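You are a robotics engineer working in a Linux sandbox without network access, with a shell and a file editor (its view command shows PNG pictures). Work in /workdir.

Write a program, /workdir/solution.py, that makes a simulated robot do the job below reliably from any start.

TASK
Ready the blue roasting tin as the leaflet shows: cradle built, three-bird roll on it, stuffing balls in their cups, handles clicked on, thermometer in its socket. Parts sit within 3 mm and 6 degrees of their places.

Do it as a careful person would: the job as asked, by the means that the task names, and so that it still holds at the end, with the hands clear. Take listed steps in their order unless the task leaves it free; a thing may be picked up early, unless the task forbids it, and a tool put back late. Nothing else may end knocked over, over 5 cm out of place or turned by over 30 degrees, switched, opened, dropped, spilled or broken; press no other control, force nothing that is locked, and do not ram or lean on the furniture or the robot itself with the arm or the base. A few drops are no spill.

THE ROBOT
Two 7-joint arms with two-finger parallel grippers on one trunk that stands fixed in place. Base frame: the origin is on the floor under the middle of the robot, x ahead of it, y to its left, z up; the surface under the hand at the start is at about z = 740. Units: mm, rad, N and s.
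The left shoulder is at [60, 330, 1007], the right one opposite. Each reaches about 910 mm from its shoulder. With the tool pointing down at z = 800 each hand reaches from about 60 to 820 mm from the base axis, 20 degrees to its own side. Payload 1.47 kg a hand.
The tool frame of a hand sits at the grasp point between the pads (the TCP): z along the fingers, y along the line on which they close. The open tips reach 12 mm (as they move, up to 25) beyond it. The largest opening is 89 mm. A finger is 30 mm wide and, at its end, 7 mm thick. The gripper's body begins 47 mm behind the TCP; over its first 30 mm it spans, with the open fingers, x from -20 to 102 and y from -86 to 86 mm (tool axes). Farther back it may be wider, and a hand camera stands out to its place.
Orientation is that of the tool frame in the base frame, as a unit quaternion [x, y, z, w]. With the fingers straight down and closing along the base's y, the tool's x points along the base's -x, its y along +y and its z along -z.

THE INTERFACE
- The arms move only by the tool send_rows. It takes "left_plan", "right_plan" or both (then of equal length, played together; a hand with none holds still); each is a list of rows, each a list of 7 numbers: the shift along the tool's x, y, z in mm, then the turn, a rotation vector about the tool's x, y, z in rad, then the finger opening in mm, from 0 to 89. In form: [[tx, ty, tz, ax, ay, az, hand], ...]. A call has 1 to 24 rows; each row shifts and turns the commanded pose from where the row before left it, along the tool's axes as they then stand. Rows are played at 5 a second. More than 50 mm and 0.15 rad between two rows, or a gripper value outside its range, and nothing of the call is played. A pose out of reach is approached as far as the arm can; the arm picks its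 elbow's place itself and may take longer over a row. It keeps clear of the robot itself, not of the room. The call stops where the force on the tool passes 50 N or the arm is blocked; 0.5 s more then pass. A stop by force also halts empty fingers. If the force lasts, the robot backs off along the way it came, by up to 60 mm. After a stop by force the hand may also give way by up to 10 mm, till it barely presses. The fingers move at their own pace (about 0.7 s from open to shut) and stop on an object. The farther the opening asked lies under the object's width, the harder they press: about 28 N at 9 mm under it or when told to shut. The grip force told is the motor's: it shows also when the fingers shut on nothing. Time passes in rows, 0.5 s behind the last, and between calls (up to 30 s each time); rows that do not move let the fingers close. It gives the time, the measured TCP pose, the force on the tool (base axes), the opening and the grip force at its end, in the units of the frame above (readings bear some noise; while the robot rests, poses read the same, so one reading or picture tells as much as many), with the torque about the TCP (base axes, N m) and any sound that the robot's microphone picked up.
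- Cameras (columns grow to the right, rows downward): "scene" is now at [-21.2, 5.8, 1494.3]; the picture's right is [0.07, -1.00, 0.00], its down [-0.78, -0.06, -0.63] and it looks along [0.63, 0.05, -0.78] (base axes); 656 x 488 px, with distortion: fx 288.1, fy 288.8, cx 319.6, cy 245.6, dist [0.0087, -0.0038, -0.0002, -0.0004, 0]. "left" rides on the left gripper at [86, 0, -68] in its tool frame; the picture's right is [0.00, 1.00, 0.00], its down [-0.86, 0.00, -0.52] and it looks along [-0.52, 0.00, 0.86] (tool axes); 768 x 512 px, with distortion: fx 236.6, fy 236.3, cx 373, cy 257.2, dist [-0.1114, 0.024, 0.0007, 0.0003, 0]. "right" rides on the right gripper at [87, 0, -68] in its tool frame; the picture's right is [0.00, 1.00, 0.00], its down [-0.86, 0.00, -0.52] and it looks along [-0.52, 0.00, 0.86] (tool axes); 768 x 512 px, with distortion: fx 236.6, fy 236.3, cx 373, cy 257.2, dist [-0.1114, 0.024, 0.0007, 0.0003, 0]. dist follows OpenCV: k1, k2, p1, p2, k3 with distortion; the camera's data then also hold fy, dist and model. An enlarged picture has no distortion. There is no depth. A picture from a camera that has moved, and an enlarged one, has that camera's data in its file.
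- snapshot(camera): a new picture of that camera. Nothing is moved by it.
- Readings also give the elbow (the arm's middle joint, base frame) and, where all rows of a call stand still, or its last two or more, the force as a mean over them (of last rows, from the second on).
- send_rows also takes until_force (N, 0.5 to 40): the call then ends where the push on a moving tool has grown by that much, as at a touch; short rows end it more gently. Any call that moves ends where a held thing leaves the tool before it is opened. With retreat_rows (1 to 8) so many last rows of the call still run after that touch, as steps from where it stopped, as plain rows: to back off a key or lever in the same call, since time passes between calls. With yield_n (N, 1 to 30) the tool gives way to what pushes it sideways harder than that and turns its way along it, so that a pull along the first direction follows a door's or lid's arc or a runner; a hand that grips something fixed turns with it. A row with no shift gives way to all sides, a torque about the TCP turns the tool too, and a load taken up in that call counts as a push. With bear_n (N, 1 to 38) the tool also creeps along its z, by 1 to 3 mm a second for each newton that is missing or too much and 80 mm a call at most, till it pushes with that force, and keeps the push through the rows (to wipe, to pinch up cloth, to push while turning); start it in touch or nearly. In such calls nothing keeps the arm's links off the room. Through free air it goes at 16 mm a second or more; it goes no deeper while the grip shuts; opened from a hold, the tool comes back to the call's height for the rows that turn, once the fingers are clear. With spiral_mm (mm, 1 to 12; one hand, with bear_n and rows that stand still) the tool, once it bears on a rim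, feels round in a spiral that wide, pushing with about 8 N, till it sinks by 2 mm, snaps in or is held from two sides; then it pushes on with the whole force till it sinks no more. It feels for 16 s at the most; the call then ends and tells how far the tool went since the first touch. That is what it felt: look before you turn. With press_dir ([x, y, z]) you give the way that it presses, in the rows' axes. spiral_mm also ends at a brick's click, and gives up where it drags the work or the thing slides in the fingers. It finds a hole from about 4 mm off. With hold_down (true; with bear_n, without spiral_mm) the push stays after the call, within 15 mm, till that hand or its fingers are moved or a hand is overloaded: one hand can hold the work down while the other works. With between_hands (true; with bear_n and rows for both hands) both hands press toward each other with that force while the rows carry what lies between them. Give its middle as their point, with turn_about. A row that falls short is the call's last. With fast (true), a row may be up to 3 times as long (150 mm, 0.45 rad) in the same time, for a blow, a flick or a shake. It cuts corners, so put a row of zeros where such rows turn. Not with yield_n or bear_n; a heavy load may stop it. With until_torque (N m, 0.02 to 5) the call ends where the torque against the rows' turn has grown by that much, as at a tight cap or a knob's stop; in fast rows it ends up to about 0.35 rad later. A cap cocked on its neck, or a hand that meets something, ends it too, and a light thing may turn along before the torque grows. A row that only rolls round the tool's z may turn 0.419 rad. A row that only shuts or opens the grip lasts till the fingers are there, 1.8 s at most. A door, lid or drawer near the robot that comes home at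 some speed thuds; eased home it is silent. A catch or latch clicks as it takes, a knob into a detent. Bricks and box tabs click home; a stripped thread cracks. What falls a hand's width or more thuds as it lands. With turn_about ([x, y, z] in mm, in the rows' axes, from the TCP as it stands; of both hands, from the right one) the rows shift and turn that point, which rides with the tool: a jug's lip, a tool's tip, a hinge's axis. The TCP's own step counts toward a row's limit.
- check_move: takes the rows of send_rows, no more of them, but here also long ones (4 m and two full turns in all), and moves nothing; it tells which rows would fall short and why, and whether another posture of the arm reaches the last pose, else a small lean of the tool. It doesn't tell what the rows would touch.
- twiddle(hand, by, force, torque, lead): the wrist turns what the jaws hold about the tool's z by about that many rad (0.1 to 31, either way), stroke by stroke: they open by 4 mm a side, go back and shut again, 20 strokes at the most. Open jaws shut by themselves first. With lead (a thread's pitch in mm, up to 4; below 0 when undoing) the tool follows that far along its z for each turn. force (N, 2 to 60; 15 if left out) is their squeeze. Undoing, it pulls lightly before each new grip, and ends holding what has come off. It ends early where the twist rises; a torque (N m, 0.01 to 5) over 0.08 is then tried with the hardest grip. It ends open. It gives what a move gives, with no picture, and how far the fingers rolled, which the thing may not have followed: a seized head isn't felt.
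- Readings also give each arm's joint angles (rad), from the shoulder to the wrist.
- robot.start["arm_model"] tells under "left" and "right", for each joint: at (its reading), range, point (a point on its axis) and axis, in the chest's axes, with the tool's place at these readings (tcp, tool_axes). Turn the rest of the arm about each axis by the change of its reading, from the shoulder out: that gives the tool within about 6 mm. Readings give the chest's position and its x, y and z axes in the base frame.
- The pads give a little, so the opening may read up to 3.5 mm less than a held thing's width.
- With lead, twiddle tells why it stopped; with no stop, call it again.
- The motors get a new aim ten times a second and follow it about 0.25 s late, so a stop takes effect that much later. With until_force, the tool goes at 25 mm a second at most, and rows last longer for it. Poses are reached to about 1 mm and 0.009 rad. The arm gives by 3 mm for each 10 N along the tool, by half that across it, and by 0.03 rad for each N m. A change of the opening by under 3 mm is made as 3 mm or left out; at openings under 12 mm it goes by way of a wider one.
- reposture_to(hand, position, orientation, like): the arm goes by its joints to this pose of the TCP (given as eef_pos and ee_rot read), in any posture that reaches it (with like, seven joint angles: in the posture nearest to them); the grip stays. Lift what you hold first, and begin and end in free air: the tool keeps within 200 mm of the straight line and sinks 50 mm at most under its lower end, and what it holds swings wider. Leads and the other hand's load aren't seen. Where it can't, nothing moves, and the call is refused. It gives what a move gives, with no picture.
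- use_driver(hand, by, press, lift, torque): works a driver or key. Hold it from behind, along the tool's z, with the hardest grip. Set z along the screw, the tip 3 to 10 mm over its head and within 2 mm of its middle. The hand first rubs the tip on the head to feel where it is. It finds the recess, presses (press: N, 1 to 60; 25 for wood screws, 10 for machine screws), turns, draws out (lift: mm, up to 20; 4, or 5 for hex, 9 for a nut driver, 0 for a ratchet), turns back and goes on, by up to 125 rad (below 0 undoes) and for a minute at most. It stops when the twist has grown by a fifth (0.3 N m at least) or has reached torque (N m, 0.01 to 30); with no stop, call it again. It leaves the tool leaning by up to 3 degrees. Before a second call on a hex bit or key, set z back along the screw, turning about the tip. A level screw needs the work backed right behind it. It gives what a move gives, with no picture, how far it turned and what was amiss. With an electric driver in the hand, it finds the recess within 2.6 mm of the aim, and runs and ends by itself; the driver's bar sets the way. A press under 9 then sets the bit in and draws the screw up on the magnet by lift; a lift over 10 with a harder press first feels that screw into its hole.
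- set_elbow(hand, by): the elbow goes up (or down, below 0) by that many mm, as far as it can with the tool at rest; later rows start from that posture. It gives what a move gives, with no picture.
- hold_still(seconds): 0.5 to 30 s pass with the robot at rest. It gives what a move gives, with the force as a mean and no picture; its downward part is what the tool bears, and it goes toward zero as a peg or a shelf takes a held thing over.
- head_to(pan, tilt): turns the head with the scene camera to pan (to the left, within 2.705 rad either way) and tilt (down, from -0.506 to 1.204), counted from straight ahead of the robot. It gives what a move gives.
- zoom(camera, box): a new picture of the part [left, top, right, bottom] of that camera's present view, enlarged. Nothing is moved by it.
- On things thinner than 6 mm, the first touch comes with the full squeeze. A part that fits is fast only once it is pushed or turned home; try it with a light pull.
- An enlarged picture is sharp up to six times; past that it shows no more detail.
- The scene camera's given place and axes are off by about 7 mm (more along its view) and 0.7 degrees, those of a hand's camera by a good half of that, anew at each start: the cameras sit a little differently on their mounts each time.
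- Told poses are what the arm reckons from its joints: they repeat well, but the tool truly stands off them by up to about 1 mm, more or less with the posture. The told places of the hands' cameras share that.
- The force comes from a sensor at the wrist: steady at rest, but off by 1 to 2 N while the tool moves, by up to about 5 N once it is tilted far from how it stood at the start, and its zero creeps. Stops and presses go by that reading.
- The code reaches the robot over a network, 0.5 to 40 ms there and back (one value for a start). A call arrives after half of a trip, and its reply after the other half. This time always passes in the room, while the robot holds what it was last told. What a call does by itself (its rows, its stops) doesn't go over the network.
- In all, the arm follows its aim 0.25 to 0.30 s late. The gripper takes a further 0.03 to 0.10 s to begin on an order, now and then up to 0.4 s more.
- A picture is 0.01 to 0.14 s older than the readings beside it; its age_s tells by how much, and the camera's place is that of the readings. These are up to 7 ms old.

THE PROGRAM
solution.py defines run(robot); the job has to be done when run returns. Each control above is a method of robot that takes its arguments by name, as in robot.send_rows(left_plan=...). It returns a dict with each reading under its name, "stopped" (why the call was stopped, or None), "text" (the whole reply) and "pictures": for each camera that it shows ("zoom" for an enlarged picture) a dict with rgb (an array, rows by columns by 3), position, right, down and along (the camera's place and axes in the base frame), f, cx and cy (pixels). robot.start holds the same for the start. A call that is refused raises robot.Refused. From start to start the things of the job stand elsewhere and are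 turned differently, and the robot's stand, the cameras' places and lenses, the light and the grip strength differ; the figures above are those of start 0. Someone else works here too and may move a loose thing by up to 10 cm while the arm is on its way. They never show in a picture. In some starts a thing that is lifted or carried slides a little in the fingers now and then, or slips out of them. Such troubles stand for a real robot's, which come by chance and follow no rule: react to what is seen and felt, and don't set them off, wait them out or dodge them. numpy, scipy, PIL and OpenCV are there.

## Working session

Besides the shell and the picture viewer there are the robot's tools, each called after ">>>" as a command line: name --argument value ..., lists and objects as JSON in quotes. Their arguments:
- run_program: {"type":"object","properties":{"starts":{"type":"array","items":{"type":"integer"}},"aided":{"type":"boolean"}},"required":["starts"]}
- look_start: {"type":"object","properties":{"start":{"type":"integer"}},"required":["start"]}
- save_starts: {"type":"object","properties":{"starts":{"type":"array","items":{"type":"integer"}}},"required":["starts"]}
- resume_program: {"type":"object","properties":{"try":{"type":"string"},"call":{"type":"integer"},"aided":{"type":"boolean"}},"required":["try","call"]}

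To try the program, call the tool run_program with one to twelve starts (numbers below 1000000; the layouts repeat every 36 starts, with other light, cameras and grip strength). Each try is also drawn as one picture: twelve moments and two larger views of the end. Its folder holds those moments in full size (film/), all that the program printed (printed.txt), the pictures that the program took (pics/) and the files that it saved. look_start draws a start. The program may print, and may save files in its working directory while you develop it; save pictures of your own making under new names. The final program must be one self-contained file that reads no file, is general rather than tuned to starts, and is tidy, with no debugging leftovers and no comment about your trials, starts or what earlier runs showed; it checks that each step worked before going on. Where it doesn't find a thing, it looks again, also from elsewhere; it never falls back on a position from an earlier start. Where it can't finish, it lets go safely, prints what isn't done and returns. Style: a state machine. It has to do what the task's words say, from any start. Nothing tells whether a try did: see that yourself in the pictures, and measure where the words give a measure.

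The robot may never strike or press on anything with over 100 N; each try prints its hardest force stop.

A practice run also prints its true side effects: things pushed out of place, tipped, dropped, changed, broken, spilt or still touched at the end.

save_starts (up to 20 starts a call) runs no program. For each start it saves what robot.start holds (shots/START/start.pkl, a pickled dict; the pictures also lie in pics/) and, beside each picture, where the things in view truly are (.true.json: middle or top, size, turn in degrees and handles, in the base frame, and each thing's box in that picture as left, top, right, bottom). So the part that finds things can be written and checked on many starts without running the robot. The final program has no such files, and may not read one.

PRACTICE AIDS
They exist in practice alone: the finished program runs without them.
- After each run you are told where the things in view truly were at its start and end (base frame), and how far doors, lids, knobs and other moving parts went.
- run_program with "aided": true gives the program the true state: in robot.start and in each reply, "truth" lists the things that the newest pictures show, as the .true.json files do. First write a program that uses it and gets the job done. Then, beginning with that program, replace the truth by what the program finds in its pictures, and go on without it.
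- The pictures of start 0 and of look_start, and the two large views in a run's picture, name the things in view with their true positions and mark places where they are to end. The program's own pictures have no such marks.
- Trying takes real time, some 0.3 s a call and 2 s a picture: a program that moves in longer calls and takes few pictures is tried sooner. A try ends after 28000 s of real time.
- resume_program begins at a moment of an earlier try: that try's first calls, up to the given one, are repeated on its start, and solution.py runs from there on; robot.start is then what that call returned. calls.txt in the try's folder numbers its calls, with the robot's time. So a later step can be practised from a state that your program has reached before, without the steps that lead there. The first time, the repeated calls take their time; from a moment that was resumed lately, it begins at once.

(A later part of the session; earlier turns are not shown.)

```bash
cd /workdir && cat src/27_kinds.py src/30_picture.py
```

```text
def fingertips(gap):
    """How far the fingertips reach beyond the tool's origin at an opening."""
    return np.sqrt(55 ** 2 - (gap / 2 - 9) ** 2) - 30


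@dataclass(eq=False)
class Grip:
    """A pose of the tool in a thing's frame, and how wide the thing is there. A rough grip only serves to shift it."""

    pose: np.ndarray
    width: float
    cost: float
    rough: bool


@dataclass(eq=False)
class Kind:
    """A sort of thing.

    rests: the ways it lies on a floor at z = 0, under the sign by which it is then first noticed.
    period: the turn on the floor after which it looks the same. proof: the least support that counts as seen.
    twins: moves that leave it the same. The fingers come wider than a grip's width by margin, shut under it by bite (food
    only so far that it keeps no dent) and let go by slack. squashed: how it looks in the fingers, if they change it.
    sidestep leads from one close look at it to the next (tool axes)."""

    name: str
    shape: Shape
    rests: dict
    period: float
    colour: str = ""
    proof: float = 0.4
    count: int = 1
    twins: list = ()
    grips: list = ()
    margin: float = 10.0
    bite: float = 10.0
    slack: float = 10.0
    squashed: "Kind" = None
    spin_axis: int = None
    sidestep: tuple = (0, 45, 0)


@dataclass(eq=False)
class Thing:
    kind: Kind
    pose: np.ndarray

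    @property
    def skin(self):
        return carry(self.pose, self.kind.shape.skin)

    @property
    def solids(self):
        return self.kind.shape.solids_at(self.pose)


def grips(width, depth, pitches=(0,), rolls=(0,), offsets=(0,), at=np.eye(4), cost=0.0, rough=False):
    """Grips from above that close along y, the fingertips depth beyond the point at."""
    return [Grip(at @ turn(X, 180) @ turn(Y, pitch) @ turn(X, roll) @ shift(offset, 0, depth - fingertips(width)),
                 width, cost + 0.03 * abs(offset) + 0.01 * abs(roll), rough)
            for pitch, roll, offset in itertools.product(pitches, rolls, offsets)]


def spins(axis, angles, flips=(np.eye(4),)):
    return [turn(axis, angle) @ flip for angle in angles for flip in flips]


ROOM = Kind("table", room_shape(), {}, 360)
LEAFLET = Kind("leaflet", leaflet_shape(), {}, 360)
TIN = Kind("tin", tin_shape(), {"blue": [np.eye(4)]}, 180, "blue", 0.3)
TRAY = Kind("tray", tray_shape(), {"white": [np.eye(4)]}, 90, "white")
STAND = Kind("stand", stand_shape(), {"brown": [np.eye(4)]}, 0, "brown", 0.5)
FRAME = Kind("frame", frame_shape(), {"rack": [shift(0, 0, 8)]}, 180, proof=0.36, count=2, twins=HALF_TURNS,
             grips=grips(6, 0, (0, 8, 16, -8, -16), at=flat(0, 0, 19, 90)), margin=14, slack=14)
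ROD = Kind("rod", rod_shape(), {"rack": [shift(0, 0, 19.5)], "lines": [shift(0, 0, 6)]}, 180, proof=0.28, count=5,
           twins=spins(X, range(-30, 31, 5), HALF_TURNS),
           grips=grips(6.5, 9, (0, 10, -10)) + grips(6.5, 4, (0, 10, -10, 20, -20), cost=1.0),
           margin=9, slack=9, spin_axis=0)
ROLL = Kind("roll", roll_shape(), {"meat": [shift(0, 0, 28.3)]}, 180, "meat", 0.3,
            twins=spins(X, range(-20, 21, 5), HALF_TURNS), grips=grips(55.5, 8, (0, 10, -10, 20, -20)),
            margin=15, bite=9, slack=8, spin_axis=0,
            squashed=Kind("squashed roll", squashed_roll_shape(), {}, 180, proof=0.3, spin_axis=0))
BALL = Kind("ball", Sphere(15.5), {"crust": [shift(0, 0, 15.3)]}, 0, "crust", 0.45, count=8,
            twins=spins(Z, range(0, 360, 15)),
            grips=grips(31, 5, (0, 4, 7, 10, 16, 23, 30, -10), (0, 8, -8), (0, 4, -4))
            + grips(31, 3.5, (0, 4, 7, 10, 20), (15, -15), (0, 4), cost=0.5) + grips(31, 5, (38, 45), rough=True),
            margin=11, bite=3, slack=6, sidestep=(-70, 0, 0))
HANDLE = Kind("handle", handle_shape(), {"red": [shift(0, 0, 7.5)]}, 180, "red", count=2, twins=HALF_TURNS,
              grips=grips(18, 0, (0, 10, -10, 20, -20))
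              + grips(18, 0, (0, 20, -20), (10, -10, 15, -15, 20, -20), rough=True), slack=1.5)
THERMOMETER = Kind("thermometer", thermometer_shape(),
                   {"corners": [shift(0, 0, 19.4) @ turn(Y, 90), shift(0, 0, 20.5) @ turn(Y, 74.7)]}, 360, proof=0.28,
                   twins=spins(Z, range(0, 360, 10)),
                   grips=grips(39, 6, (0, 10, 20, 30))
                   + grips(39, 7, (-22, -30, -38, -45, -52), offsets=(0, 6), cost=0.5)
                   + grips(39, 7, (36, 42, 48), offsets=(0, -6, 6), cost=0.5)
                   + grips(39, 5, (60, -60, 75, -75, 90, -90, 105, -105, 120, -120), rough=True)
                   + grips(13, -7, (0, 20, -20), at=turn(X, 90), rough=True),
                   margin=11, slack=5, spin_axis=2)


class Rack:
    """The rack in which all the parts of a kind lie side by side: its own kind, their kind as one row, their slots."""

    def __init__(self, kind, shape, slots):
        self.kind, row = Kind("rack", shape, {}, 180), Shape()
        self.slots = [slot @ kind.rests["rack"][0] for slot in slots]
        for slot in self.slots:
            row.add(kind.shape, slot)
        self.row = Kind(kind.name + "s", row, {"rack": [np.eye(4)]}, 180, proof=kind.proof)


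RACKS = {FRAME: Rack(FRAME, rack_shape((45, 50), (17, 31), 21), [shift(x) for x in (-24, 24)]),
         ROD: Rack(ROD, rack_shape((70, 77), (55, 65), 24), [shift(0, y) for y in range(-64, 65, 32)])}


@dataclass(eq=False)
class Place:
    """Where a part belongs in the tin's frame. It goes in from entry mm above; part is what sits there."""

    kind: Kind
    pose: np.ndarray
    entry: float
    part: Thing = None


def leaflet_steps():
    """The places of all parts, in the leaflet's order. Places in one list may be filled in any order."""
    rods = [Place(ROD, shift(0, y, TIN_FLOOR + z), 14) for y, z in NOTCHES]
    return [[Place(FRAME, shift(x, 0, TIN_FLOOR), 20) for x in (SLOT_X, -SLOT_X)],
            rods[:1], rods[1:3], rods[3:],
            [Place(ROLL, shift(0, 0, TIN_FLOOR + 59.4), 3)],
            [Place(BALL, shift(x, y, TIN_FLOOR + 15.3), 3) for x, y in CUPS],
            [Place(HANDLE, flat(x, 0, TIN_FLOOR + 75.2 + 7.5, 90), 12) for x in (SLOT_X, -SLOT_X)],
            [Place(THERMOMETER, shift(SOCKET_X, 0, TIN_FLOOR + 63), 14)]]


# ---------------------------------------------------------------- pictures and model fitting

def camera_pose(data):
    T = shift(*data["position"])
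    u, _, v = np.linalg.svd(np.array([data["right"], data["down"], data["along"]]).T)
    T[:3, :3] = u @ v
    return T


class Picture:
    """An enlarged, undistorted picture. screens are solids (base frame) that may stand in the way."""

    def __init__(self, data, mount=np.eye(4)):
        self.rgb = np.ascontiguousarray(data["rgb"])
        self.told = camera_pose(data)
        self.pose = self.told @ mount
        self.f, self.centre = data["f"], np.array([data["cx"], data["cy"]])
        self.screens = self.fingers = []
        self.size = np.array(self.rgb.shape[1::-1])
        self.tone = cv2.GaussianBlur(np.log(self.rgb.astype(np.float32) + 25), (0, 0), 0.9)
        self.fields = {}

    @property
    def eye(self):
        return self.pose[:3, 3]

    def project(self, points, pose=None):
        local = carry(inverse(self.pose if pose is None else pose), points)
        return self.f * local[..., :2] / np.maximum(local[..., 2:], 1.0) + self.centre

    def rays(self, pixels):
        pixels = (np.asarray(pixels, float) - self.centre) / self.f
        return unit(np.concatenate([pixels, np.ones_like(pixels[..., :1])], -1)) @ self.pose[:3, :3].T

    def at_height(self, pixels, z):
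        rays = self.rays(pixels)
        return self.eye + rays * (z - self.eye[2]) / np.minimum(rays[..., 2:], -0.02)

    def scale(self, point):
        """Pixels per mm at a point."""
        return self.f / max((point - self.eye) @ self.pose[:3, 2], 10.0)

    def shows(self, pixels, border=4):
        return ((pixels >= border) & (pixels < self.size - border)).all(-1)

    def field(self, blur):
        """Edge direction as a doubled-angle complex number: 1 long on a clear edge, 0 on a plain surface."""
        blur = round(blur * 2) / 2
        if blur not in self.fields:
            if blur:
                field = cv2.GaussianBlur(self.field(0).view(np.float32).reshape(*self.size[::-1], 2), (0, 0), blur)
            else:
                gx, gy = (cv2.Sobel(self.tone, -1, *d, scale=0.125) for d in ((1, 0), (0, 1)))
                xx, yy, xy = (cv2.GaussianBlur((a * b).sum(2), (0, 0), 0.7) for a, b in ((gx, gx), (gy, gy), (gx, gy)))
                floor = 8 * np.median((xx + yy)[::4, ::4]) + 2e-4
                field = np.dstack([xx - yy, 2 * xy]) / (xx + yy + floor)[..., None]
            self.fields[blur] = np.ascontiguousarray(field, np.float32).view(np.complex64)[..., 0]
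        return self.fields[blur]

    def outline(self, shape, T, most=None, framed=True):
        """The shape's edges that this picture shows: points (shape frame), pixels and normals."""
        eye = carry(inverse(T), self.eye)
        points, tangents = shape.edges(eye)
        pixels = self.project(carry(T, points))
        keep = (self.shows(pixels) | (not framed)) & (np.abs((unit(points - eye) * tangents).sum(1)) < 0.95)
        keep[keep] = ~hidden(points[keep], eye, shape.solids)
        keep[keep] = ~hidden(carry(T, points[keep]), self.eye, self.screens, 1.0)
        index = np.flatnonzero(keep)
        if most and len(index) > most:
            index = index[np.linspace(0, len(index) - 1, most).astype(int)]
        along = unit(self.project(carry(T, points[index] + 0.2 * tangents[index])) - pixels[index])
        return points[index], pixels[index], along[:, ::-1] * [-1, 1]

    def agreement(self, pixels, normals, blur=0.0):
        """Per edge point: 1 where the picture has an edge in that direction, about 0 elsewhere."""
        u, v = np.moveaxis(np.clip(np.rint(pixels), 0, self.size - 1).astype(np.int32), -1, 0)
        return (self.field(blur)[v, u] * (normals[..., 0] - 1j * normals[..., 1]) ** 2).real * self.shows(pixels, 1)

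    def matches(self, shape, T, reach):
        """For each shown edge point, the picture's edge across it, at most reach pixels away."""
        points, pixels, normals = self.outline(shape, T)
        if not len(points):
            return points, pixels, normals, np.zeros(0)
        steps = np.arange(-int(reach) - 3, int(reach) + 3.01, 0.5)
        profile = 0
        for side in (-2, 0, 2):
            grid = ((pixels + side * normals[:, ::-1] * [1, -1])[:, None] + steps[:, None] * normals[:, None])
            profile = profile + cv2.remap(self.tone, grid.astype(np.float32), None, cv2.INTER_LINEAR,
                                          borderMode=cv2.BORDER_REPLICATE) / 3
        slope = np.linalg.norm(profile[:, 4:] - profile[:, :-4], axis=2) / 2
        steps = steps[3:-3]
        left, middle, right = slope[:, :-2], slope[:, 1:-1], slope[:, 2:]
        merit = np.sqrt(middle) * np.exp(-0.5 * (steps / reach) ** 2) * ((middle >= left) & (middle > right))
        row, best = np.arange(len(points)), merit.argmax(1)
        left, middle, right = left[row, best], middle[row, best], right[row, best]
        offset = steps[best] + 0.25 * (right - left) / np.maximum(2 * middle - left - right, 1e-6)
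        found = pixels + offset[:, None] * normals
        weight = self.agreement(found, normals).clip(0) * (merit[row, best] > 0)
        keep = weight > 0.15
        return points[keep], found[keep], normals[keep], weight[keep]


def from_above(pictures, low, high, scale=1.25):
    """Pictures from one place, joined into one that looks straight down on the table between low and high."""
    eye = pictures[0].eye
    data = dict(position=eye, right=-Y, down=-X, along=-Z, f=scale * (eye[2] - TABLE),
                cx=scale * (high[1] - eye[1]), cy=scale * (high[0] - eye[0]))
    size = (int(scale * (high[1] - low[1])), int(scale * (high[0] - low[0])))

    def lens(f, cx, cy):
        return np.array([[f, 0, cx], [0, f, cy], [0, 0, 1.0]])

    rays = camera_pose(data)[:3, :3] @ np.linalg.inv(lens(data["f"], data["cx"], data["cy"]))
    total = np.zeros((*size[::-1], 4), np.float32)
    for picture in pictures:
        across, down = (np.minimum(np.arange(n), np.arange(n)[::-1]).clip(2, 40) - 2 for n in picture.size)
        weight = (np.outer(down, across)[..., None] ** 2).astype(np.float32)
        layer = cv2.warpPerspective(np.dstack([picture.rgb * weight, weight]),
                                    lens(picture.f, *picture.centre) @ picture.pose[:3, :3].T @ rays, size,
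                                    flags=cv2.INTER_LINEAR | cv2.WARP_INVERSE_MAP)
        total += layer
    return Picture(dict(data, rgb=(total[..., :3] / np.maximum(total[..., 3:], 1e-3)).astype(np.uint8)))


def misfit(picture, match, T, camera=None):
    """Robust residuals (pixels) of matched edges for a pose of the shape, and of the camera."""
    points, pixels, normals, weight = match
    error = ((picture.project(carry(T, points), camera) - pixels) * normals).sum(1)
    return np.sign(error) * np.sqrt(weight * np.log1p(error ** 2))


def support(pictures, shape, T):
    """How much of the shape's outline the pictures bear out, from 0 to 1."""
    values = np.concatenate([p.agreement(*p.outline(shape, T)[1:]) for p in pictures])
    return values.sum() / (len(values) + 8)


def search(pictures, shape, T, span, grain=0.7):
    """The best pose within span (mm and degrees along and about the shape's axes) of T, coarse to fine."""
    span = np.array(span, float)
    random = np.random.default_rng(0)
    size = np.sqrt((shape.edges(carry(inverse(T), pictures[0].eye))[0] ** 2).mean(0))
    lever = np.r_[1, 1, 1, np.radians(np.sqrt((size ** 2).sum() - size ** 2)).clip(0.1)]
    views = [(p, *p.outline(shape, T, 260)) for p in pictures]
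    views = [view for view in views if len(view[1])]
    if not views:
        return T
    step = grain
    while np.prod(np.ceil(2 * span * lever / step).clip(1)) > 5000:
        step *= 1.15
    counts = np.ceil(2 * span * lever / step).clip(1).astype(int)
    trials = np.array(list(itertools.product(*[(np.arange(n) + 0.5) / n * 2 - 1 for n in counts]))) * span
    while True:
        turns = Rotation.from_rotvec(trials[:, 3:], degrees=True).as_matrix().astype(np.float32)
        score = 0
        for picture, points, _, normals in views:
            M = (inverse(picture.pose) @ T).astype(np.float32)
            local = points.astype(np.float32) @ (M[:3, :3] @ turns).transpose(0, 2, 1) + carry(M, trials[:, None, :3])
            pixels = picture.f * local[..., :2] / np.maximum(local[..., 2:], 1) + picture.centre
            blur = min(0.4 * step * picture.scale(T[:3, 3]), 14)
            score = score + picture.agreement(pixels, normals, blur).sum(1)
        best = trials[np.argsort(-score)[:30]]
        if step <= grain:
            return T @ twist(best[0])
        spread = np.minimum(0.8 * step / lever, span)
        trials = np.r_[best, (best[:, None] + random.uniform(-1, 1, (len(best), 40, 6)) * spread).reshape(-1, 6)]
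        step *= 0.55


def refine(pictures, shape, T, span, prior=None):
    """T fitted to the edges nearby; it stays near prior, the more so the smaller span is."""
    span = np.array(span, float)
    free = span > 0
    prior = T if prior is None else prior
    v = untwist(inverse(prior) @ T)

    def pose(values):
        v[free] = values
        return prior @ twist(v)

    for reach in (1.2, 0.8, 0.6):
        found = [(p, p.matches(shape, T, max(1.5, reach * p.scale(T[:3, 3])))) for p in pictures]
        result = least_squares(lambda values: np.concatenate(
            [misfit(p, m, pose(values)) for p, m in found] + [4 * values / span[free]]),
            v[free].copy(), method="lm", max_nfev=80, ftol=1e-4)
        T = pose(result.x)
    return T


def locate(pictures, shape, T, span, grain=0.7):
    """The pose near T that fits the pictures best, and its support."""
    T = refine(pictures, shape, search(pictures, shape, T, span, grain), span, T)
    return T, support(pictures, shape, T)
```

```bash
cd /workdir && cat src/35_find.py src/40_arm.py
```

```text
# ---------------------------------------------------------------- finding things on the table

def morph(mask, operation, size):
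    return cv2.morphologyEx(mask.astype(np.uint8), operation, np.ones((size, size), np.uint8)) > 0


class Overview:
    """A picture from above, with colour masks. What has been accounted for is wiped from it."""

    def __init__(self, picture):
        self.picture, self.whole = copy.copy(picture), picture
        self.free = np.ones(picture.rgb.shape[:2], bool)
        self.wipe(morph(picture.rgb.max(2) == 0, cv2.MORPH_DILATE, 9))
        red, green, blue = np.moveaxis(cv2.GaussianBlur(picture.tone, (0, 0), 1.2), 2, 0)
        tints = np.stack([red - blue, green - (red + blue) / 2, (red + green + blue) / 3])
        plain = self.free & (np.abs(tints[0] - np.median(tints[0][self.free])) < 0.1)
        warm, green, light = tints - np.median(tints[:, plain], axis=1)[:, None, None]
        brown = morph((warm > 0.12) & (green > -0.17) & (green < -0.005) & (light < -0.1), cv2.MORPH_OPEN, 3)
        self.masks = {
            "blue": morph(morph(warm < -0.25, cv2.MORPH_OPEN, 5), cv2.MORPH_CLOSE, 110),
            "white": morph(light > 0.15, cv2.MORPH_CLOSE, 50),
            "red": morph((green < -0.17) & (warm > 0.35), cv2.MORPH_CLOSE, 9),
            "brown": morph(brown, cv2.MORPH_CLOSE, 9),
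            "rack": morph(morph(brown, cv2.MORPH_CLOSE, 35), cv2.MORPH_DILATE, 21),
            "crust": (warm > 0.2) & (green > -0.03) & (green < 0.11) & (light < 0.35),
            "meat": morph((warm > 0.17) & (np.abs(green) < 0.07) & (light > 0.05), cv2.MORPH_CLOSE, 7),
            "tinted": morph((warm > 0.2) | (np.abs(green) > 0.07), cv2.MORPH_OPEN, 5)}

    def wipe(self, mask):
        self.free &= ~mask
        self.picture.fields = {0: self.picture.field(0) * self.free}

    def cover(self, thing):
        mask = np.zeros(self.free.shape, np.uint8)
        cv2.fillConvexPoly(mask, cv2.convexHull(self.picture.project(thing.skin).astype(np.int32)), 1)
        self.wipe(morph(mask, cv2.MORPH_DILATE, 7))

    def sample(self, mask, points):
        pixels = self.picture.project(points)
        u, v = np.moveaxis(np.clip(np.rint(pixels), 0, self.picture.size - 1).astype(np.int32), -1, 0)
        return mask[v, u] & self.picture.shows(pixels, 0)

    def seeds(self, kind, sign):
        """The pixels on which the origin of such a thing could be."""
        if sign == "lines":
            return np.abs(self.picture.field(7)) > 0.12
        if sign == "corners":
            mixed = cv2.GaussianBlur(np.abs(self.picture.field(1)), (0, 0), 13) - np.abs(self.picture.field(13))
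            return mixed > max(0.05, 1.6 * np.median(mixed[self.free]))
        breadth = np.median(np.ptp(kind.shape.skin, axis=0)) if sign == kind.colour else 0
        return morph(self.masks[sign] & self.free, cv2.MORPH_ERODE, int(breadth * 0.4) + 1)

    def leads(self, kind, sign, rests, low, high):
        """Rough poses between low and high at which the picture looks like this kind of thing, the best first."""
        picture, shape, seeds = self.picture, kind.shape, self.seeds(kind, sign)
        middle, size = shape.skin.mean(0), np.ptp(shape.skin, axis=0).max()
        step = max(3.0, size / 55)
        yaws = np.linspace(0, kind.period, int(np.radians(kind.period) * size / 3 / step) + 1, endpoint=False)
        grid = np.stack(np.meshgrid(np.arange(low[0], high[0], step), np.arange(low[1], high[1], step), [TABLE]), -1)
        grid, leads = grid.reshape(-1, 3), []
        for rest in rests:
            origins = grid[self.sample(seeds, grid + rest[:3, 3])]
            tiles = np.floor((origins[:, :2] - low) / 260) @ [100, 1]
            for tile, yaw in itertools.product(np.unique(tiles), yaws):
                spots = origins[tiles == tile]
                T = flat(*spots.mean(0), yaw) @ rest
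                offsets = (spots - spots.mean(0))[:, None]
                points, _, normals = picture.outline(shape, T, 70, framed=False)
                scores = picture.agreement(picture.project(carry(T, points) + offsets), normals,
                                           0.4 * step * picture.scale(spots[0])).sum(1) / max(len(points), 1)
                if kind.colour:
                    inner = carry(T, 0.85 * shape.skin[::len(shape.skin) // 30] + 0.15 * middle)
                    scores *= self.sample(self.masks[kind.colour], inner + offsets).mean(1)
                for _ in range(kind.count + 1):
                    k = scores.argmax()
                    leads.append((scores[k], shift(*offsets[k, 0]) @ T))
                    scores[np.linalg.norm(offsets[:, 0] - offsets[k, 0], axis=1) < 14] = -1
        return [T for score, T in sorted(leads, key=lambda lead: -lead[0]) if score > 0.25 * kind.proof]

    def hunt(self, kind, low, high, count=1, others=(), wipe=True):
        """Up to count things of a kind, clear of each other and of the others. The usual ways to lie come first."""
        things = []
        for sign, rests in kind.rests.items():
            tried, wanted = {}, count - len(things)
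            for T in self.leads(kind, sign, rests, np.array(low), np.array(high)) if wanted else ():
                if len(tried) < 2 * wanted + 3 and not any(overlap(Thing(kind, T), other)
                                                           for other in (*tried, *things, *others)):
                    T, proof = locate([self.picture], kind.shape, T, level_span(T, 5, 5 * bool(kind.period)), 1.0)
                    tried[Thing(kind, T)] = proof
            log(kind.name, sign, [round(float(v), 2) for v in tried.values()])  #dev
            for thing in sorted(tried, key=tried.get, reverse=True):
                if len(things) < count and tried[thing] > kind.proof and not any(overlap(thing, t) for t in things):
                    things.append(thing)
            for thing in things if wipe else ():
                self.cover(thing)
        return things

    def lumps(self):
        """Points on whatever coloured things are left: the flat brown racks, and the rest as tall as it may be."""
        picture = self.picture
        pixels = np.stack(np.meshgrid(*(np.arange(2, n, 5) for n in picture.size)), -1).reshape(-1, 2)
        racks = morph(self.masks["brown"] & self.free, cv2.MORPH_OPEN, 13)
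        spots = picture.at_height(pixels, TABLE + 7)
        points = [spots[self.sample(racks, spots)]]
        other = morph(morph(self.masks["tinted"] & self.free & ~self.masks["rack"], cv2.MORPH_OPEN, 9),
                      cv2.MORPH_CLOSE, 15)
        spots = picture.at_height(pixels, TABLE)
        for _ in range(12):
            spots = spots[self.sample(other, spots)] + [0, 0, 6]
            points.append(spots)
        return np.concatenate(points)


def level_span(T, slide, spin, rise=0.0, tilt=0.0):
    """A span for locate: slide and spin on the floor, rise and tilt off it."""
    span = np.repeat([slide, tilt], 3).astype(float)
    upward = np.abs(T[2, :3]).argmax()
    span[upward], span[3 + upward] = rise, spin
    return span


def overlap(a, b):
    """Whether two things would take up the same room."""
    if np.linalg.norm(a.pose[:3, 3] - b.pose[:3, 3]) > 300:
        return False
    return (cKDTree(b.skin).query(a.skin[::3], distance_upper_bound=6)[0] < 6).mean() > 0.08


def ball_in(picture, centre):
    """The ray to the middle of the ball near centre, its outline (mm, about the middle) and how sure that is."""
    warmth = cv2.GaussianBlur(picture.tone[..., 0] - picture.tone[..., 2], (0, 0), 0.35 * picture.scale(centre))
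    angles = np.radians(np.arange(0, 360, 6))
    spokes, distance = np.c_[np.cos(angles), np.sin(angles)], np.linalg.norm(centre - picture.eye)
    for reach in (12, 6, 3, 3):
        disc = axes_pose(centre, picture.pose[:3, 0], centre - picture.eye)
        radii = np.arange(15.6 - reach - 1, 15.6 + reach + 1, 0.1)
        points = centre + (spokes @ disc[:3, :2].T)[:, None] * radii[:, None]
        pixels = picture.project(points)
        profile = cv2.remap(warmth, pixels.astype(np.float32), None, cv2.INTER_LINEAR, borderMode=cv2.BORDER_REPLICATE)
        drop = profile[:, :-20] - profile[:, 20:]
        rows, best = np.arange(len(angles)), drop.argmax(1)
        shown = picture.shows(pixels[rows, best + 20]) & ~hidden(points[:, len(radii) // 2], picture.eye,
                                                                 picture.screens, 1.0)
        good = shown & (drop[rows, best] > 0.08)
        if good.sum() < 15:
            return disc[:3, 2], spokes * 15.6, 0.0
        rim = spokes[good] * radii[best[good] + 10, None]
        fit = least_squares(lambda v: np.r_[np.linalg.norm(rim - v[:2], axis=1) - v[2], (v[2] - 15.6) * (reach > 3) * 9],
                            [0, 0, 15.6], loss="cauchy", f_scale=1.5)
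        centre = picture.eye + distance * unit(carry(disc, (*fit.x[:2], 0)) - picture.eye)
    close = np.abs(fit.fun[:-1]) < 2.2
    return unit(centre - picture.eye), (rim - fit.x[:2])[close], close.sum() / shown.sum() * (abs(fit.x[2] - 15.6) < 2)


def locate_ball(pictures, T, span):
    """Like locate, for the lumpy balls: where the rays to their middles meet."""
    weights, sums, proofs = np.diag((0.4 / np.maximum(span[:3], 0.05)) ** 2), np.zeros(3), []
    for picture in pictures:
        ray, _, proof = ball_in(picture, T[:3, 3])
        across = (np.eye(3) - np.outer(ray, ray)) * (proof > BALL.proof)
        weights, sums = weights + across, sums + across @ (picture.eye - T[:3, 3])
        proofs.append(proof)
    return shift(*np.linalg.solve(weights, sums)) @ T, max(proofs)


def calibrate(pictures, poses, prior, slack):
    """The mount of the camera that took these pictures of the tin, and the tin's pose.

    poses are the tin's poses as each picture has it; slack (mm, degrees) is how far the tin may be from prior."""
    v, slack = np.zeros(12), np.r_[6, 6, 12, 0.7, 0.7, 0.7, slack]
    for reach in (1.2, 1.0, 0.7, 0.6):
        found = [(p, p.matches(TIN.shape, T, max(1.5, reach * p.scale(T[:3, 3])))) for p, T in zip(pictures, poses)]
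        v = least_squares(lambda v: np.concatenate(
            [misfit(p, m, prior @ twist(v[6:] * slack[6:]), p.told @ twist(v[:6] * slack[:6])) for p, m in found]
            + [2 * v]), v, method="lm", max_nfev=900, ftol=1e-5).x
        mount, tin = twist(v[:6] * slack[:6]), prior @ twist(v[6:] * slack[6:])
        poses = [tin] * len(pictures)
        for picture in pictures:
            picture.pose = picture.told @ mount
    return mount, tin


# ---------------------------------------------------------------- what an arm can reach, and the room it needs

def shoulder(side):
    return np.array([60.0, 330.0 * side, 1007.0])


def dot(a, b):
    return (a * b).sum(-1)


def posture(side, T):
    """Joint angles with the elbow up, and the places of elbow and wrist, for tool poses T (any leading axes)."""
    upper, fore, upper_bend, fore_bend = 297.7, 351.2, 0.177, 0.223
    x, z = T[..., :3, 0], T[..., :3, 2]
    flange = T[..., :3, 3] - 247 * z - shoulder(side)
    forearm = unit(flange * [1, 1, 0])
    for _ in range(6):
        offset = unit(forearm - z * dot(forearm, z)[..., None])
        wrist = flange - 76 * offset
        span, outward = np.linalg.norm(wrist, axis=-1), unit(wrist * [1, 1, 0])
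        rise = np.arcsin(wrist[..., 2] / span)
        at_shoulder = np.arccos(((upper ** 2 + span ** 2 - fore ** 2) / (2 * upper * span)).clip(-1, 1))
        at_wrist = np.arccos(((fore ** 2 + span ** 2 - upper ** 2) / (2 * fore * span)).clip(-1, 1))
        pitch = (rise - at_wrist - fore_bend)[..., None]
        forearm = outward * np.cos(pitch) + Z * np.sin(pitch)

    def angle(a, b, axis):
        return np.arctan2(dot(np.cross(a, b), axis), dot(a, b))

    joints = np.stack([-side * angle(X, outward, Z), np.pi / 2 - rise - at_shoulder - upper_bend, 0 * span,
                       upper_bend + fore_bend + at_shoulder + at_wrist,
                       -side * angle(np.cross(Z, outward), np.cross(forearm, z), forearm),
                       np.arccos(dot(forearm, z).clip(-1, 1)), -side * angle(offset, x, z)], -1)
    lift = (rise + at_shoulder)[..., None]
    return joints, shoulder(side) + upper * (outward * np.cos(lift) + Z * np.sin(lift)), shoulder(side) + wrist


def strain(side, T, slack=0.0):
    """How awkward tool poses are for the arm; infinite where it can't take them. slack eases the limits."""
    joints = posture(side, T)[0]
    inward, q = joints[..., 0], np.moveaxis(np.abs(joints), -1, 0)
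    able = ((inward < 1.3 + slack) & (q[3] > 0.66 - slack) & (q[3] < 2.9) & (q[4] < 1.9 + slack)
            & (q[5] > 0.3 - slack) & (q[5] < 2.6) & (q[6] < 2.75 + slack))
    cost = (2.5 * (inward - 0.6).clip(0) + 6 * (0.95 - q[3]).clip(0) + 0.3 * q[4] + 3 * (0.6 - q[5]).clip(0)
            + 0.1 * q[6] + 2 * (q[6] - 1.9).clip(0))
    return np.where(able, cost, np.inf)


def finger_boxes(gap):
    """Boxes (low and high corner, tool frame) round the finger on the +y side: pad, backing and links."""
    y, tip = gap / 2, fingertips(gap)
    return np.array([[(-15, y, tip - 45), (15, y + 7, tip)],
                     [(-9, y, tip - 45), (9, y + 13, tip - 9)],
                     [(-15, max(y - 20, 0), -47), (15, y + 18, tip - 41)],
                     [(-9, y, -80), (9, y + 34, tip - 51)],
                     [(-9, y, -85), (9, min(y + 52, 86), tip - 60)]])


BODY_BOXES = np.array([[(-26, 0, -85), (26, 52, -47)], [(-38, 0, -170), (38, 52, -85)],
                       [(-56, 0, -126), (0, 20, -83)], [(68, 0, -105), (106, 20, -58)],
                       [(25, 0, -135), (90, 12, -88)]], float)


def box_distance(points, boxes):
    outside = np.maximum(boxes[:, None, 0] - points, points - boxes[:, None, 1])
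    return np.sqrt((outside.clip(0) ** 2).sum(-1)) + outside.max(-1).clip(None, 0)


def link_distance(points, a, b):
    along = ((points - a) @ (b - a) / ((b - a) @ (b - a))).clip(0, 1)
    return np.linalg.norm(points - a - along[:, None] * (b - a), axis=1)


class Clutter:
    """Points on everything that hand and arm have to keep clear of."""

    FAR = 30.0

    def __init__(self, points):
        points = points[np.unique(np.rint(points / 1.5) @ [1e8, 1e4, 1], return_index=True)[1]]
        self.points = points[points[:, 2] > TABLE + 2]
        self.tall = self.points[self.points[:, 2] > TABLE + 60]
        self.tree = cKDTree(self.points)
        self.patches = {}

    def gap_to(self, points):
        return min(self.tree.query(points, distance_upper_bound=self.FAR)[0].min(), self.FAR)

    def near(self, point):
        cell = tuple(np.rint(point / 30) * 30)
        if cell not in self.patches:
            self.patches[cell] = self.points[self.tree.query_ball_point(cell, 185)]
        return self.patches[cell]

    def round_hand(self, T, gap, most=FAR):
        """Free space round the gripper at pose T."""
        boxes = np.r_[finger_boxes(gap), BODY_BOXES]
        slope = T[2, :3]
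        lowest = ((T[2, 3] + boxes[:, :, 0] * slope[0]).min(1) + (boxes[:, :, 2] * slope[2]).min(1)
                  - boxes[:, 1, 1] * abs(slope[1]))
        x, y, z = local = T[:3, :3].T @ (self.near(carry(T, (20, 0, -65))) - T[:3, 3]).T
        np.abs(y, out=y)
        half = np.where(z > -47 + most, 15, np.where(x > 0, 106, 56))
        local = local[:, (z < 25 + most) & (np.abs(x) < half + most) & (y < min(gap / 2 + 52, 86) + most)]
        return min(box_distance(local.T, boxes).min(initial=most), 2 * (lowest.min() - TABLE))

    def round_arm(self, side, T):
        """Free space round the wrist and the forearm."""
        _, elbow, wrist = posture(side, T)
        neck, flange = carry(T, [(0, 0, -185), (0, 0, -255)])
        links = (neck, flange, 50), (flange, wrist, 62), (wrist, elbow, 84)
        return min(min(link_distance(self.tall, a, b).min(initial=1e3), min(a[2], b[2]) - TABLE) - radius
                   for a, b, radius in links)

    def round(self, side, T, gap, most=FAR):
        return min(self.round_hand(T, gap, most), self.round_arm(side, T) / 2)


def tool_pose(place, yaw, lean=(0.0, 0.0)):
    """Fingers down, the camera's side toward yaw; lean (degrees along x and y) swings the fingertips that way."""
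    return twist([*place, lean[1], -lean[0], 0]) @ turn(Z, yaw) @ turn(X, 180)


def tool_angles(T):
    """The yaw and lean of tool_pose."""
    lean = unit(T[:2, 2]) * np.degrees(np.arccos(np.clip(-T[2, 2], -1, 1)))
    return yaw_of(inverse(tool_pose((0, 0, 0), 0, lean) @ turn(X, 180)) @ T), lean


def raised(T, by):
    return shift(0, 0, by) @ T


def sweep(side, A, B):
    """Poses in a straight line from A to B, with the wrist turning the way that keeps it off its stop."""
    ends = []
    for T in (A, B):
        yaw, lean = tool_angles(T)
        x, y = T[:2, 3] - shoulder(side)[:2]
        bearing = np.degrees(np.arctan2(y, x))
        ends.append(np.r_[T[:3, 3], bearing + wrap(yaw - bearing), lean])
    change = ends[1] - ends[0]
    count = int(max(np.linalg.norm(change[:3]) / 20, np.linalg.norm(change[3:]) / 6)) + 2
    return np.array([tool_pose(v[:3], v[3], v[4:]) for v in np.linspace(*ends, count)])
```

```bash
cd /workdir && cat src/50_hand.py src/60_world.py
```

```text
# ---------------------------------------------------------------- cameras and hands

class Camera:
    """Takes enlarged pictures; mount corrects the camera's told pose."""

    def __init__(self, robot, name):
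        self.robot, self.name = robot, name
        self.lens = robot.start["pictures"][name]
        self.mount = np.eye(4)

    def picture(self, pose, points):
        """A picture that holds the points, with the camera at pose."""
        size = np.array(self.lens["rgb"].shape[1::-1])
        local = carry(inverse(pose @ self.mount), points)
        plane = (local[:, :2] / np.maximum(local[:, 2:], 10)).clip(-1.6, 1.6)
        square = (plane ** 2).sum(1, keepdims=True).clip(0, 2.5)
        k1, k2 = self.lens.get("dist", (0, 0))[:2]
        pixels = self.lens["f"] * plane * (1 + k1 * square + k2 * square ** 2) + [self.lens["cx"], self.lens["cy"]]
        low, high = pixels.min(0).clip(0, size), pixels.max(0).clip(0, size)
        half = size * np.clip(((high - low) / size).max(), 1 / 6, 0.98) / 2
        middle = ((low + high) / 2).clip(half, size - half)
        box = [int(v) for v in np.r_[middle - half, middle + half]]
        picture = Picture(self.robot.zoom(camera=self.name, box=box)["pictures"]["zoom"], self.mount)
        _CALLS[1] += 1; picture.number = _CALLS[1] - 1; _CALLS[0] += 1; log("    zoom", picture.number, box)  #dev
        return picture


def paced(path, speed):
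    """One pose a row along the path; fast moves ease in and out."""
    steps = np.array([untwist(inverse(A) @ B) for A, B in zip(path, path[1:])])
    lengths = np.maximum(np.linalg.norm(steps[:, :3], axis=1), 5.5 * np.linalg.norm(steps[:, 3:], axis=1)) + 1e-6
    marks = np.r_[0, np.cumsum(lengths)]
    pace = np.ones(int(np.ceil(marks[-1] * 5 / speed)))
    if speed > 60 and marks[-1] > 8:
        pace = np.r_[0.25, 0.6, pace[1:], 0.6, 0.25]
    poses = []
    for mark in np.cumsum(pace) / pace.sum() * marks[-1]:
        k = min(np.searchsorted(marks, mark), len(steps)) - 1
        poses.append(path[k] @ twist(steps[k] * (mark - marks[k]) / lengths[k]))
    return poses


class Hand:
    """One arm with its gripper and camera. aim is the commanded pose, pose the measured one.

    rest is out of the head's view of the table. Between there and gate the arm goes by its joints, which keeps the
    elbow off the wall. failures are poses at which a grasp went wrong. bias is how far off this arm reckons the tin."""

    def __init__(self, robot, name):
        self.robot, self.name = robot, name
        self.side = 1 if name == "left" else -1
        self.camera = Camera(robot, name)
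        self.note(robot.start)
        self.aim, self.opening = self.pose, min(self.gap, 89.0)
        self.parked, self.failures, self.bias = False, [], np.eye(4)
        self.camera_on_tool = inverse(self.pose) @ camera_pose(self.camera.lens)
        self.rest = tool_pose((230, 360, 1200) if self.side > 0 else (260, -450, 1170), 0)
        self.gate = tool_pose((480, 280 * self.side, 940), 0)

    def note(self, reply):
        def read(key):
            return np.array(reply[f"{self.name}_{key}"], float)

        self.pose = shift(*read("eef_pos"))
        self.pose[:3, :3] = Rotation.from_quat(read("ee_rot")).as_matrix()
        self.force, self.torque, self.joints = read("ft_force"), read("wrist_torque"), read("joint angles")
        self.gap, self.squeeze, self.elbow = float(read("finger_gap")), float(read("gripper_force")), read("elbow")
        self.stopped = reply["stopped"]
        self.snapped = any(line.startswith("heard") and "snap" in line for line in reply["text"].splitlines())
        log_reply(self, reply)  #dev

    def play(self, poses, **options):
        """Passes through the poses, one a row. False if the move was cut short."""
        for first in range(0, len(poses), 24):
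            path = [self.aim, *poses[first:first + 24]]
            steps = [untwist(inverse(A) @ B) for A, B in zip(path, path[1:])]
            rows = [[*step[:3].tolist(), *np.radians(step[3:]).tolist(), float(self.opening)] for step in steps]
            log("play", len(rows), options)  #dev
            self.aim = path[-1]  #dev
            self.note(self.robot.send_rows(**{self.name + "_plan": rows}, **options))
            self.aim = path[-1]
            if self.stopped:
                passed = (A @ twist(step * share) for A, step in zip(path, steps) for share in np.linspace(0, 1, 21))
                self.aim = min(passed, key=lambda T: sum(apart(T, self.pose)))
            if self.stopped or "until_force" not in options:
                self.track()
            if self.stopped:
                return False
        return True

    def track(self):
        """Rows are relative, so aim can drift from what the arm is really told: this keeps it near the measured pose."""
        error = untwist(inverse(self.aim) @ self.pose).reshape(2, 3)
        excess = (np.linalg.norm(error, axis=1, keepdims=True) - [[1.0], [0.55]]).clip(0)
        self.aim = self.aim @ twist((unit(error) * excess).ravel())

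    def follow(self, legs, speed=200.0, **options):
        """Moves along the legs (lists of poses) at up to speed, in mm/s."""
        poses = [self.aim]
        for leg in legs:
            poses += paced([poses[-1], *leg], speed)
        return self.play(poses[1:] + poses[-1:] * (not options), **options)

    def go(self, T, speed=120.0, **options):
        return self.follow([[T]], speed, **options)

    def feel(self, T, speed, force):
        """Moves to T, unless it meets something first. True if it did."""
        speed = max(speed, apart(self.aim, T)[0] / 4.6)
        return not self.go(T, speed, until_force=force)

    def press(self, force):
        """Pushes straight down in short steps till something snaps or the force is reached, and eases off again.

        The arm gives outward as it pushes, so the aim is drawn in to match. True if something snapped."""
        aim, start, free, snapped = self.aim, self.pose[:3, 3], self.force, False
        outward = unit((start - shoulder(self.side))[:2])
        for _ in range(16):
            if snapped or self.force[2] - free[2] > force:
                break
            aside = 0.3 * (self.force - free)[:2] - 0.5 * (self.pose[:3, 3] - start)[:2] - 0.75 * outward
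            self.play([shift(*aside, -2.5) @ self.aim], until_force=40)
            snapped = self.snapped
        self.follow([[raised(aim, self.pose[2, 3] - start[2])]], 30, until_force=40)
        return snapped

    def settle(self, T, within=0.25):
        """Goes to T and corrects what the arm falls short by sideways."""
        self.go(T, 60)
        for _ in range(4):
            error = T[:2, 3] - self.pose[:2, 3]
            if np.linalg.norm(error) > within:
                self.go(shift(*0.8 * error) @ self.aim)

    def open_to(self, opening):
        self.opening = float(np.clip(opening, 0, 89))
        self.play([self.aim])

    def swing_to(self, T):
        """Goes to T by the joints, into the elbow-up posture."""
        try:
            self.note(self.robot.reposture_to(hand=self.name, position=T[:3, 3].tolist(),
                                              orientation=Rotation.from_matrix(T[:3, :3]).as_quat().tolist(),
                                              like=posture(self.side, T)[0].tolist()))
        except self.robot.Refused as refusal:
            log("REFUSED", refusal)  #dev
            return False
        self.aim = self.pose if self.stopped else T
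        return not self.stopped

    def picture(self, points):
        """A picture of the points. It also tells where the tool stood, and the fingers as solids."""
        picture = self.camera.picture(self.pose @ self.camera_on_tool, points)
        picture.tool = picture.told @ inverse(self.camera_on_tool)
        fingers = Shape(mesh=100.0)
        for (low, high), k in itertools.product(finger_boxes(self.gap), (1, -1)):
            fingers.box(low * [1, k, 1], high * [1, k, 1])
        picture.screens = picture.fingers = list(fingers.solids_at(picture.tool))
        return picture


# ---------------------------------------------------------------- what is known about the table

class Setback(Exception):
    """A step didn't work out."""


class World:
    """Poses are in the base frame, but that of the held part is in the tool frame.

    doubts are finds that a close look did not bear out. sightings counts close looks at the tin where it now stands."""

    def __init__(self, hands=()):
        self.hands, self.steps = hands, leaflet_steps()
        self.room = self.tin = self.tray = self.stand = self.held = None
        self.leaflets, self.racks, self.loose, self.doubts = [], {}, [], []
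        self.lumps, self.cached, self.sightings = np.zeros((0, 3)), (None, None), 0

    @property
    def places(self):
        return [place for step in self.steps for place in step]

    @property
    def placed(self):
        return [place.part for place in self.places if place.part]

    def due(self):
        """The next place to fill: of the empty ones in the first unfinished step, the hardest to reach."""
        def distance(place):
            return min(np.linalg.norm((self.tin.pose @ place.pose)[:3, 3] - shoulder(side)) for side in (1, -1))

        empty = ([place for place in step if not place.part] for step in self.steps)
        return max(next(filter(None, empty), []), key=distance, default=None)

    def missing(self, kind):
        return kind.count - sum(thing.kind is kind for thing in (*self.placed, *self.loose, self.held) if thing)

    def mistakes(self):
        return [thing for thing in self.doubts if sum(overlap(thing, other) for other in self.doubts) > 1]

    def things(self, without=None):
        things = self.room, *self.leaflets, *self.racks.values(), self.tin, self.tray, self.stand, *self.placed, *self.loose
        return [thing for thing in things if thing and thing is not without]

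    def clutter(self, without=None):
        things = self.things(without)
        state = (len(self.lumps), *(thing.pose.tobytes() for thing in things))
        if state != self.cached[0]:
            self.cached = state, Clutter(np.concatenate([self.lumps] + [thing.skin for thing in things]))
        return self.cached[1]

    def bounds(self):
        """The corners of the part of the table on which the kit may lie."""
        return self.room.pose[:2, 3] + [10, -980], self.room.pose[:2, 3] + [770, -10]

    def in_tin(self, point):
        return (np.abs(carry(inverse(self.tin.pose), point)[:2]) < (148, 108)).all()

    def floor(self, point):
        on_tray = self.tray and (np.abs(carry(inverse(self.tray.pose), point)[:2]) < 116).all()
        return TABLE + TIN_FLOOR * bool(on_tray or self.in_tin(point))

    def move_tin(self, T):
        self.tin.pose = flat(*T[:2, 3], TABLE, yaw_of(T))
        for place in self.places:
            if place.part:
                place.part.pose = self.tin.pose @ place.pose

    def shade(self, pictures, thing):
        """Tells the pictures what may stand between them and the thing."""
        near = [other for other in self.things(thing) if np.linalg.norm(other.pose[:3, 3] - thing.pose[:3, 3]) < 290]
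        for picture in pictures:
            picture.screens = [*picture.fingers, *(solid for other in near for solid in other.solids)]
            if self.held and picture.fingers and thing.kind not in (self.held.kind, self.held.kind.squashed):
                picture.screens += list(self.held.kind.shape.solids_at(picture.tool @ self.held.pose))

    def fit(self, pictures, thing, span):
        """The thing's pose by close pictures, or None if they don't bear it out."""
        span = np.array(span, float)
        self.shade(pictures, thing)
        if thing.kind.spin_axis is not None:
            span[3 + thing.kind.spin_axis] = 0
        if thing.kind is BALL:
            T, proof = locate_ball(pictures, thing.pose, span)
        else:
            T, proof = locate(pictures, thing.kind.shape, thing.pose, span)
        log("  fit", thing.kind.name, pv(T), "moved", untwist(inverse(thing.pose) @ T), "proof", proof)  #dev
        _FITS.append((thing.kind.name, [p.number for p in pictures], [p.pose for p in pictures], T, proof))  #dev
        return T if proof > thing.kind.proof else None

    def find_room(self, view):
        T, proof = locate([view.picture], ROOM.shape, flat(230, 570, TABLE, 0), [150, 170, 0, 0, 0, 0], 1.5)
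        board, board_proof = locate([view.picture], LEAFLET.shape, T @ shift(608, -430), [100, 100, 0, 0, 0, 3], 1.5)
        log("room", pv(T), proof, "leaflet", pv(board), board_proof)  #dev
        if proof < 0.2 or board_proof < 0.4:
            raise Setback("the table's edges or the leaflet are not in sight")
        self.room = Thing(ROOM, T)
        self.leaflets = [Thing(LEAFLET, board), Thing(LEAFLET, board @ shift(-12, -715))]

    def find_tin(self, view):
        if self.tin and self.in_view(view, self.tin, 1.5):
            return
        found = view.hunt(TIN, *self.bounds(), wipe=False)
        if not found:
            raise Setback("the tin is not in sight")
        ends, self.sightings = [found[0].pose @ flip for flip in HALF_TURNS], 0
        if self.placed:
            self.move_tin(min(ends, key=lambda T: apart(T, self.tin.pose)[1]))
        else:
            self.tin = Thing(TIN, max(ends, key=lambda T: support([view.picture], TIN.shape, T)))
        log("tin", pv(self.tin.pose))  #dev

    def share_shown(self, pictures, thing):
        """How much of the thing's outline is in these pictures and not hidden by something else."""
        def count(framed):
            return sum(len(picture.outline(thing.kind.shape, thing.pose, framed=framed)[0]) for picture in pictures)

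        self.shade(pictures, thing)
        shown = count(True)
        for picture in pictures:
            picture.screens = []
        return shown / max(count(False), 1)

    def in_view(self, view, thing, share):
        """Whether the view shows the thing about where it is thought to be, with that share of the usual proof."""
        self.shade([view.whole], thing)
        proof = locate([view.whole], thing.kind.shape, thing.pose, level_span(thing.pose, 5, 0), 1.0)[1]
        log("  in view", thing.kind.name, pv(thing.pose), proof)  #dev
        return bool(proof > share * thing.kind.proof)

    def forget_absent(self, view):
        self.loose = [thing for thing in self.loose
                      if self.share_shown([view.whole], thing) < 0.5 or self.in_view(view, thing, 0.7)]

    def hunt(self, view, kind, count=1):
        things = view.hunt(kind, *self.bounds(), count, self.loose + self.mistakes()) if count > 0 else []
        for thing in things:
            height = thing.pose[2, 3] + self.floor(thing.pose[:3, 3]) - TABLE
            thing.pose[:3, 3] = view.picture.at_height(view.picture.project(thing.pose[:3, 3]), height)
            log("  found", kind.name, pv(thing.pose))  #dev
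        return things

    def find_parts(self, view):
        """Adds the loose parts that the view shows to those that are known."""
        for thing in (*self.leaflets, self.tin, *self.placed, *self.loose):
            view.cover(thing)
        self.tray = self.tray or next(iter(view.hunt(TRAY, *self.bounds(), wipe=False)), None)
        self.stand = self.stand or next(iter(self.hunt(view, STAND)), None)
        if self.stand:
            view.cover(self.stand)
            upright = Thing(THERMOMETER, raised(self.stand.pose, 68))
            if self.missing(THERMOMETER) and not any(overlap(upright, other) for other in self.mistakes()):
                self.loose += [upright] * self.in_view(view, upright, 1.5)
        for kind in (ROLL, BALL, HANDLE):
            self.loose += self.hunt(view, kind, self.missing(kind))
        for kind, rack in RACKS.items():
            for row in self.hunt(view, rack.row, self.missing(kind) // kind.count):
                self.racks[kind] = Thing(rack.kind, row.pose)
                self.loose += [Thing(kind, row.pose @ slot) for slot in rack.slots]
        for kind in RACKS:
            self.loose += self.hunt(view, kind, self.missing(kind))
        for thing in filter(None, (self.tray, *self.racks.values())):
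            view.cover(thing)
        lumps = view.lumps()
        view.wipe(morph(view.masks["tinted"] | view.masks["brown"], cv2.MORPH_DILATE, 9))
        self.loose += self.hunt(view, THERMOMETER, self.missing(THERMOMETER))
        return lumps[lumps[:, 0] > self.bounds()[0][0]]

    def find_strays(self, view, kind):
        """Like find_parts, for one kind and a close view; it also looks into the tin."""
        for thing in (*self.leaflets, self.stand, *self.placed, *self.loose):
            if thing:
                view.cover(thing)
        self.loose += self.hunt(view, kind, self.missing(kind))
```

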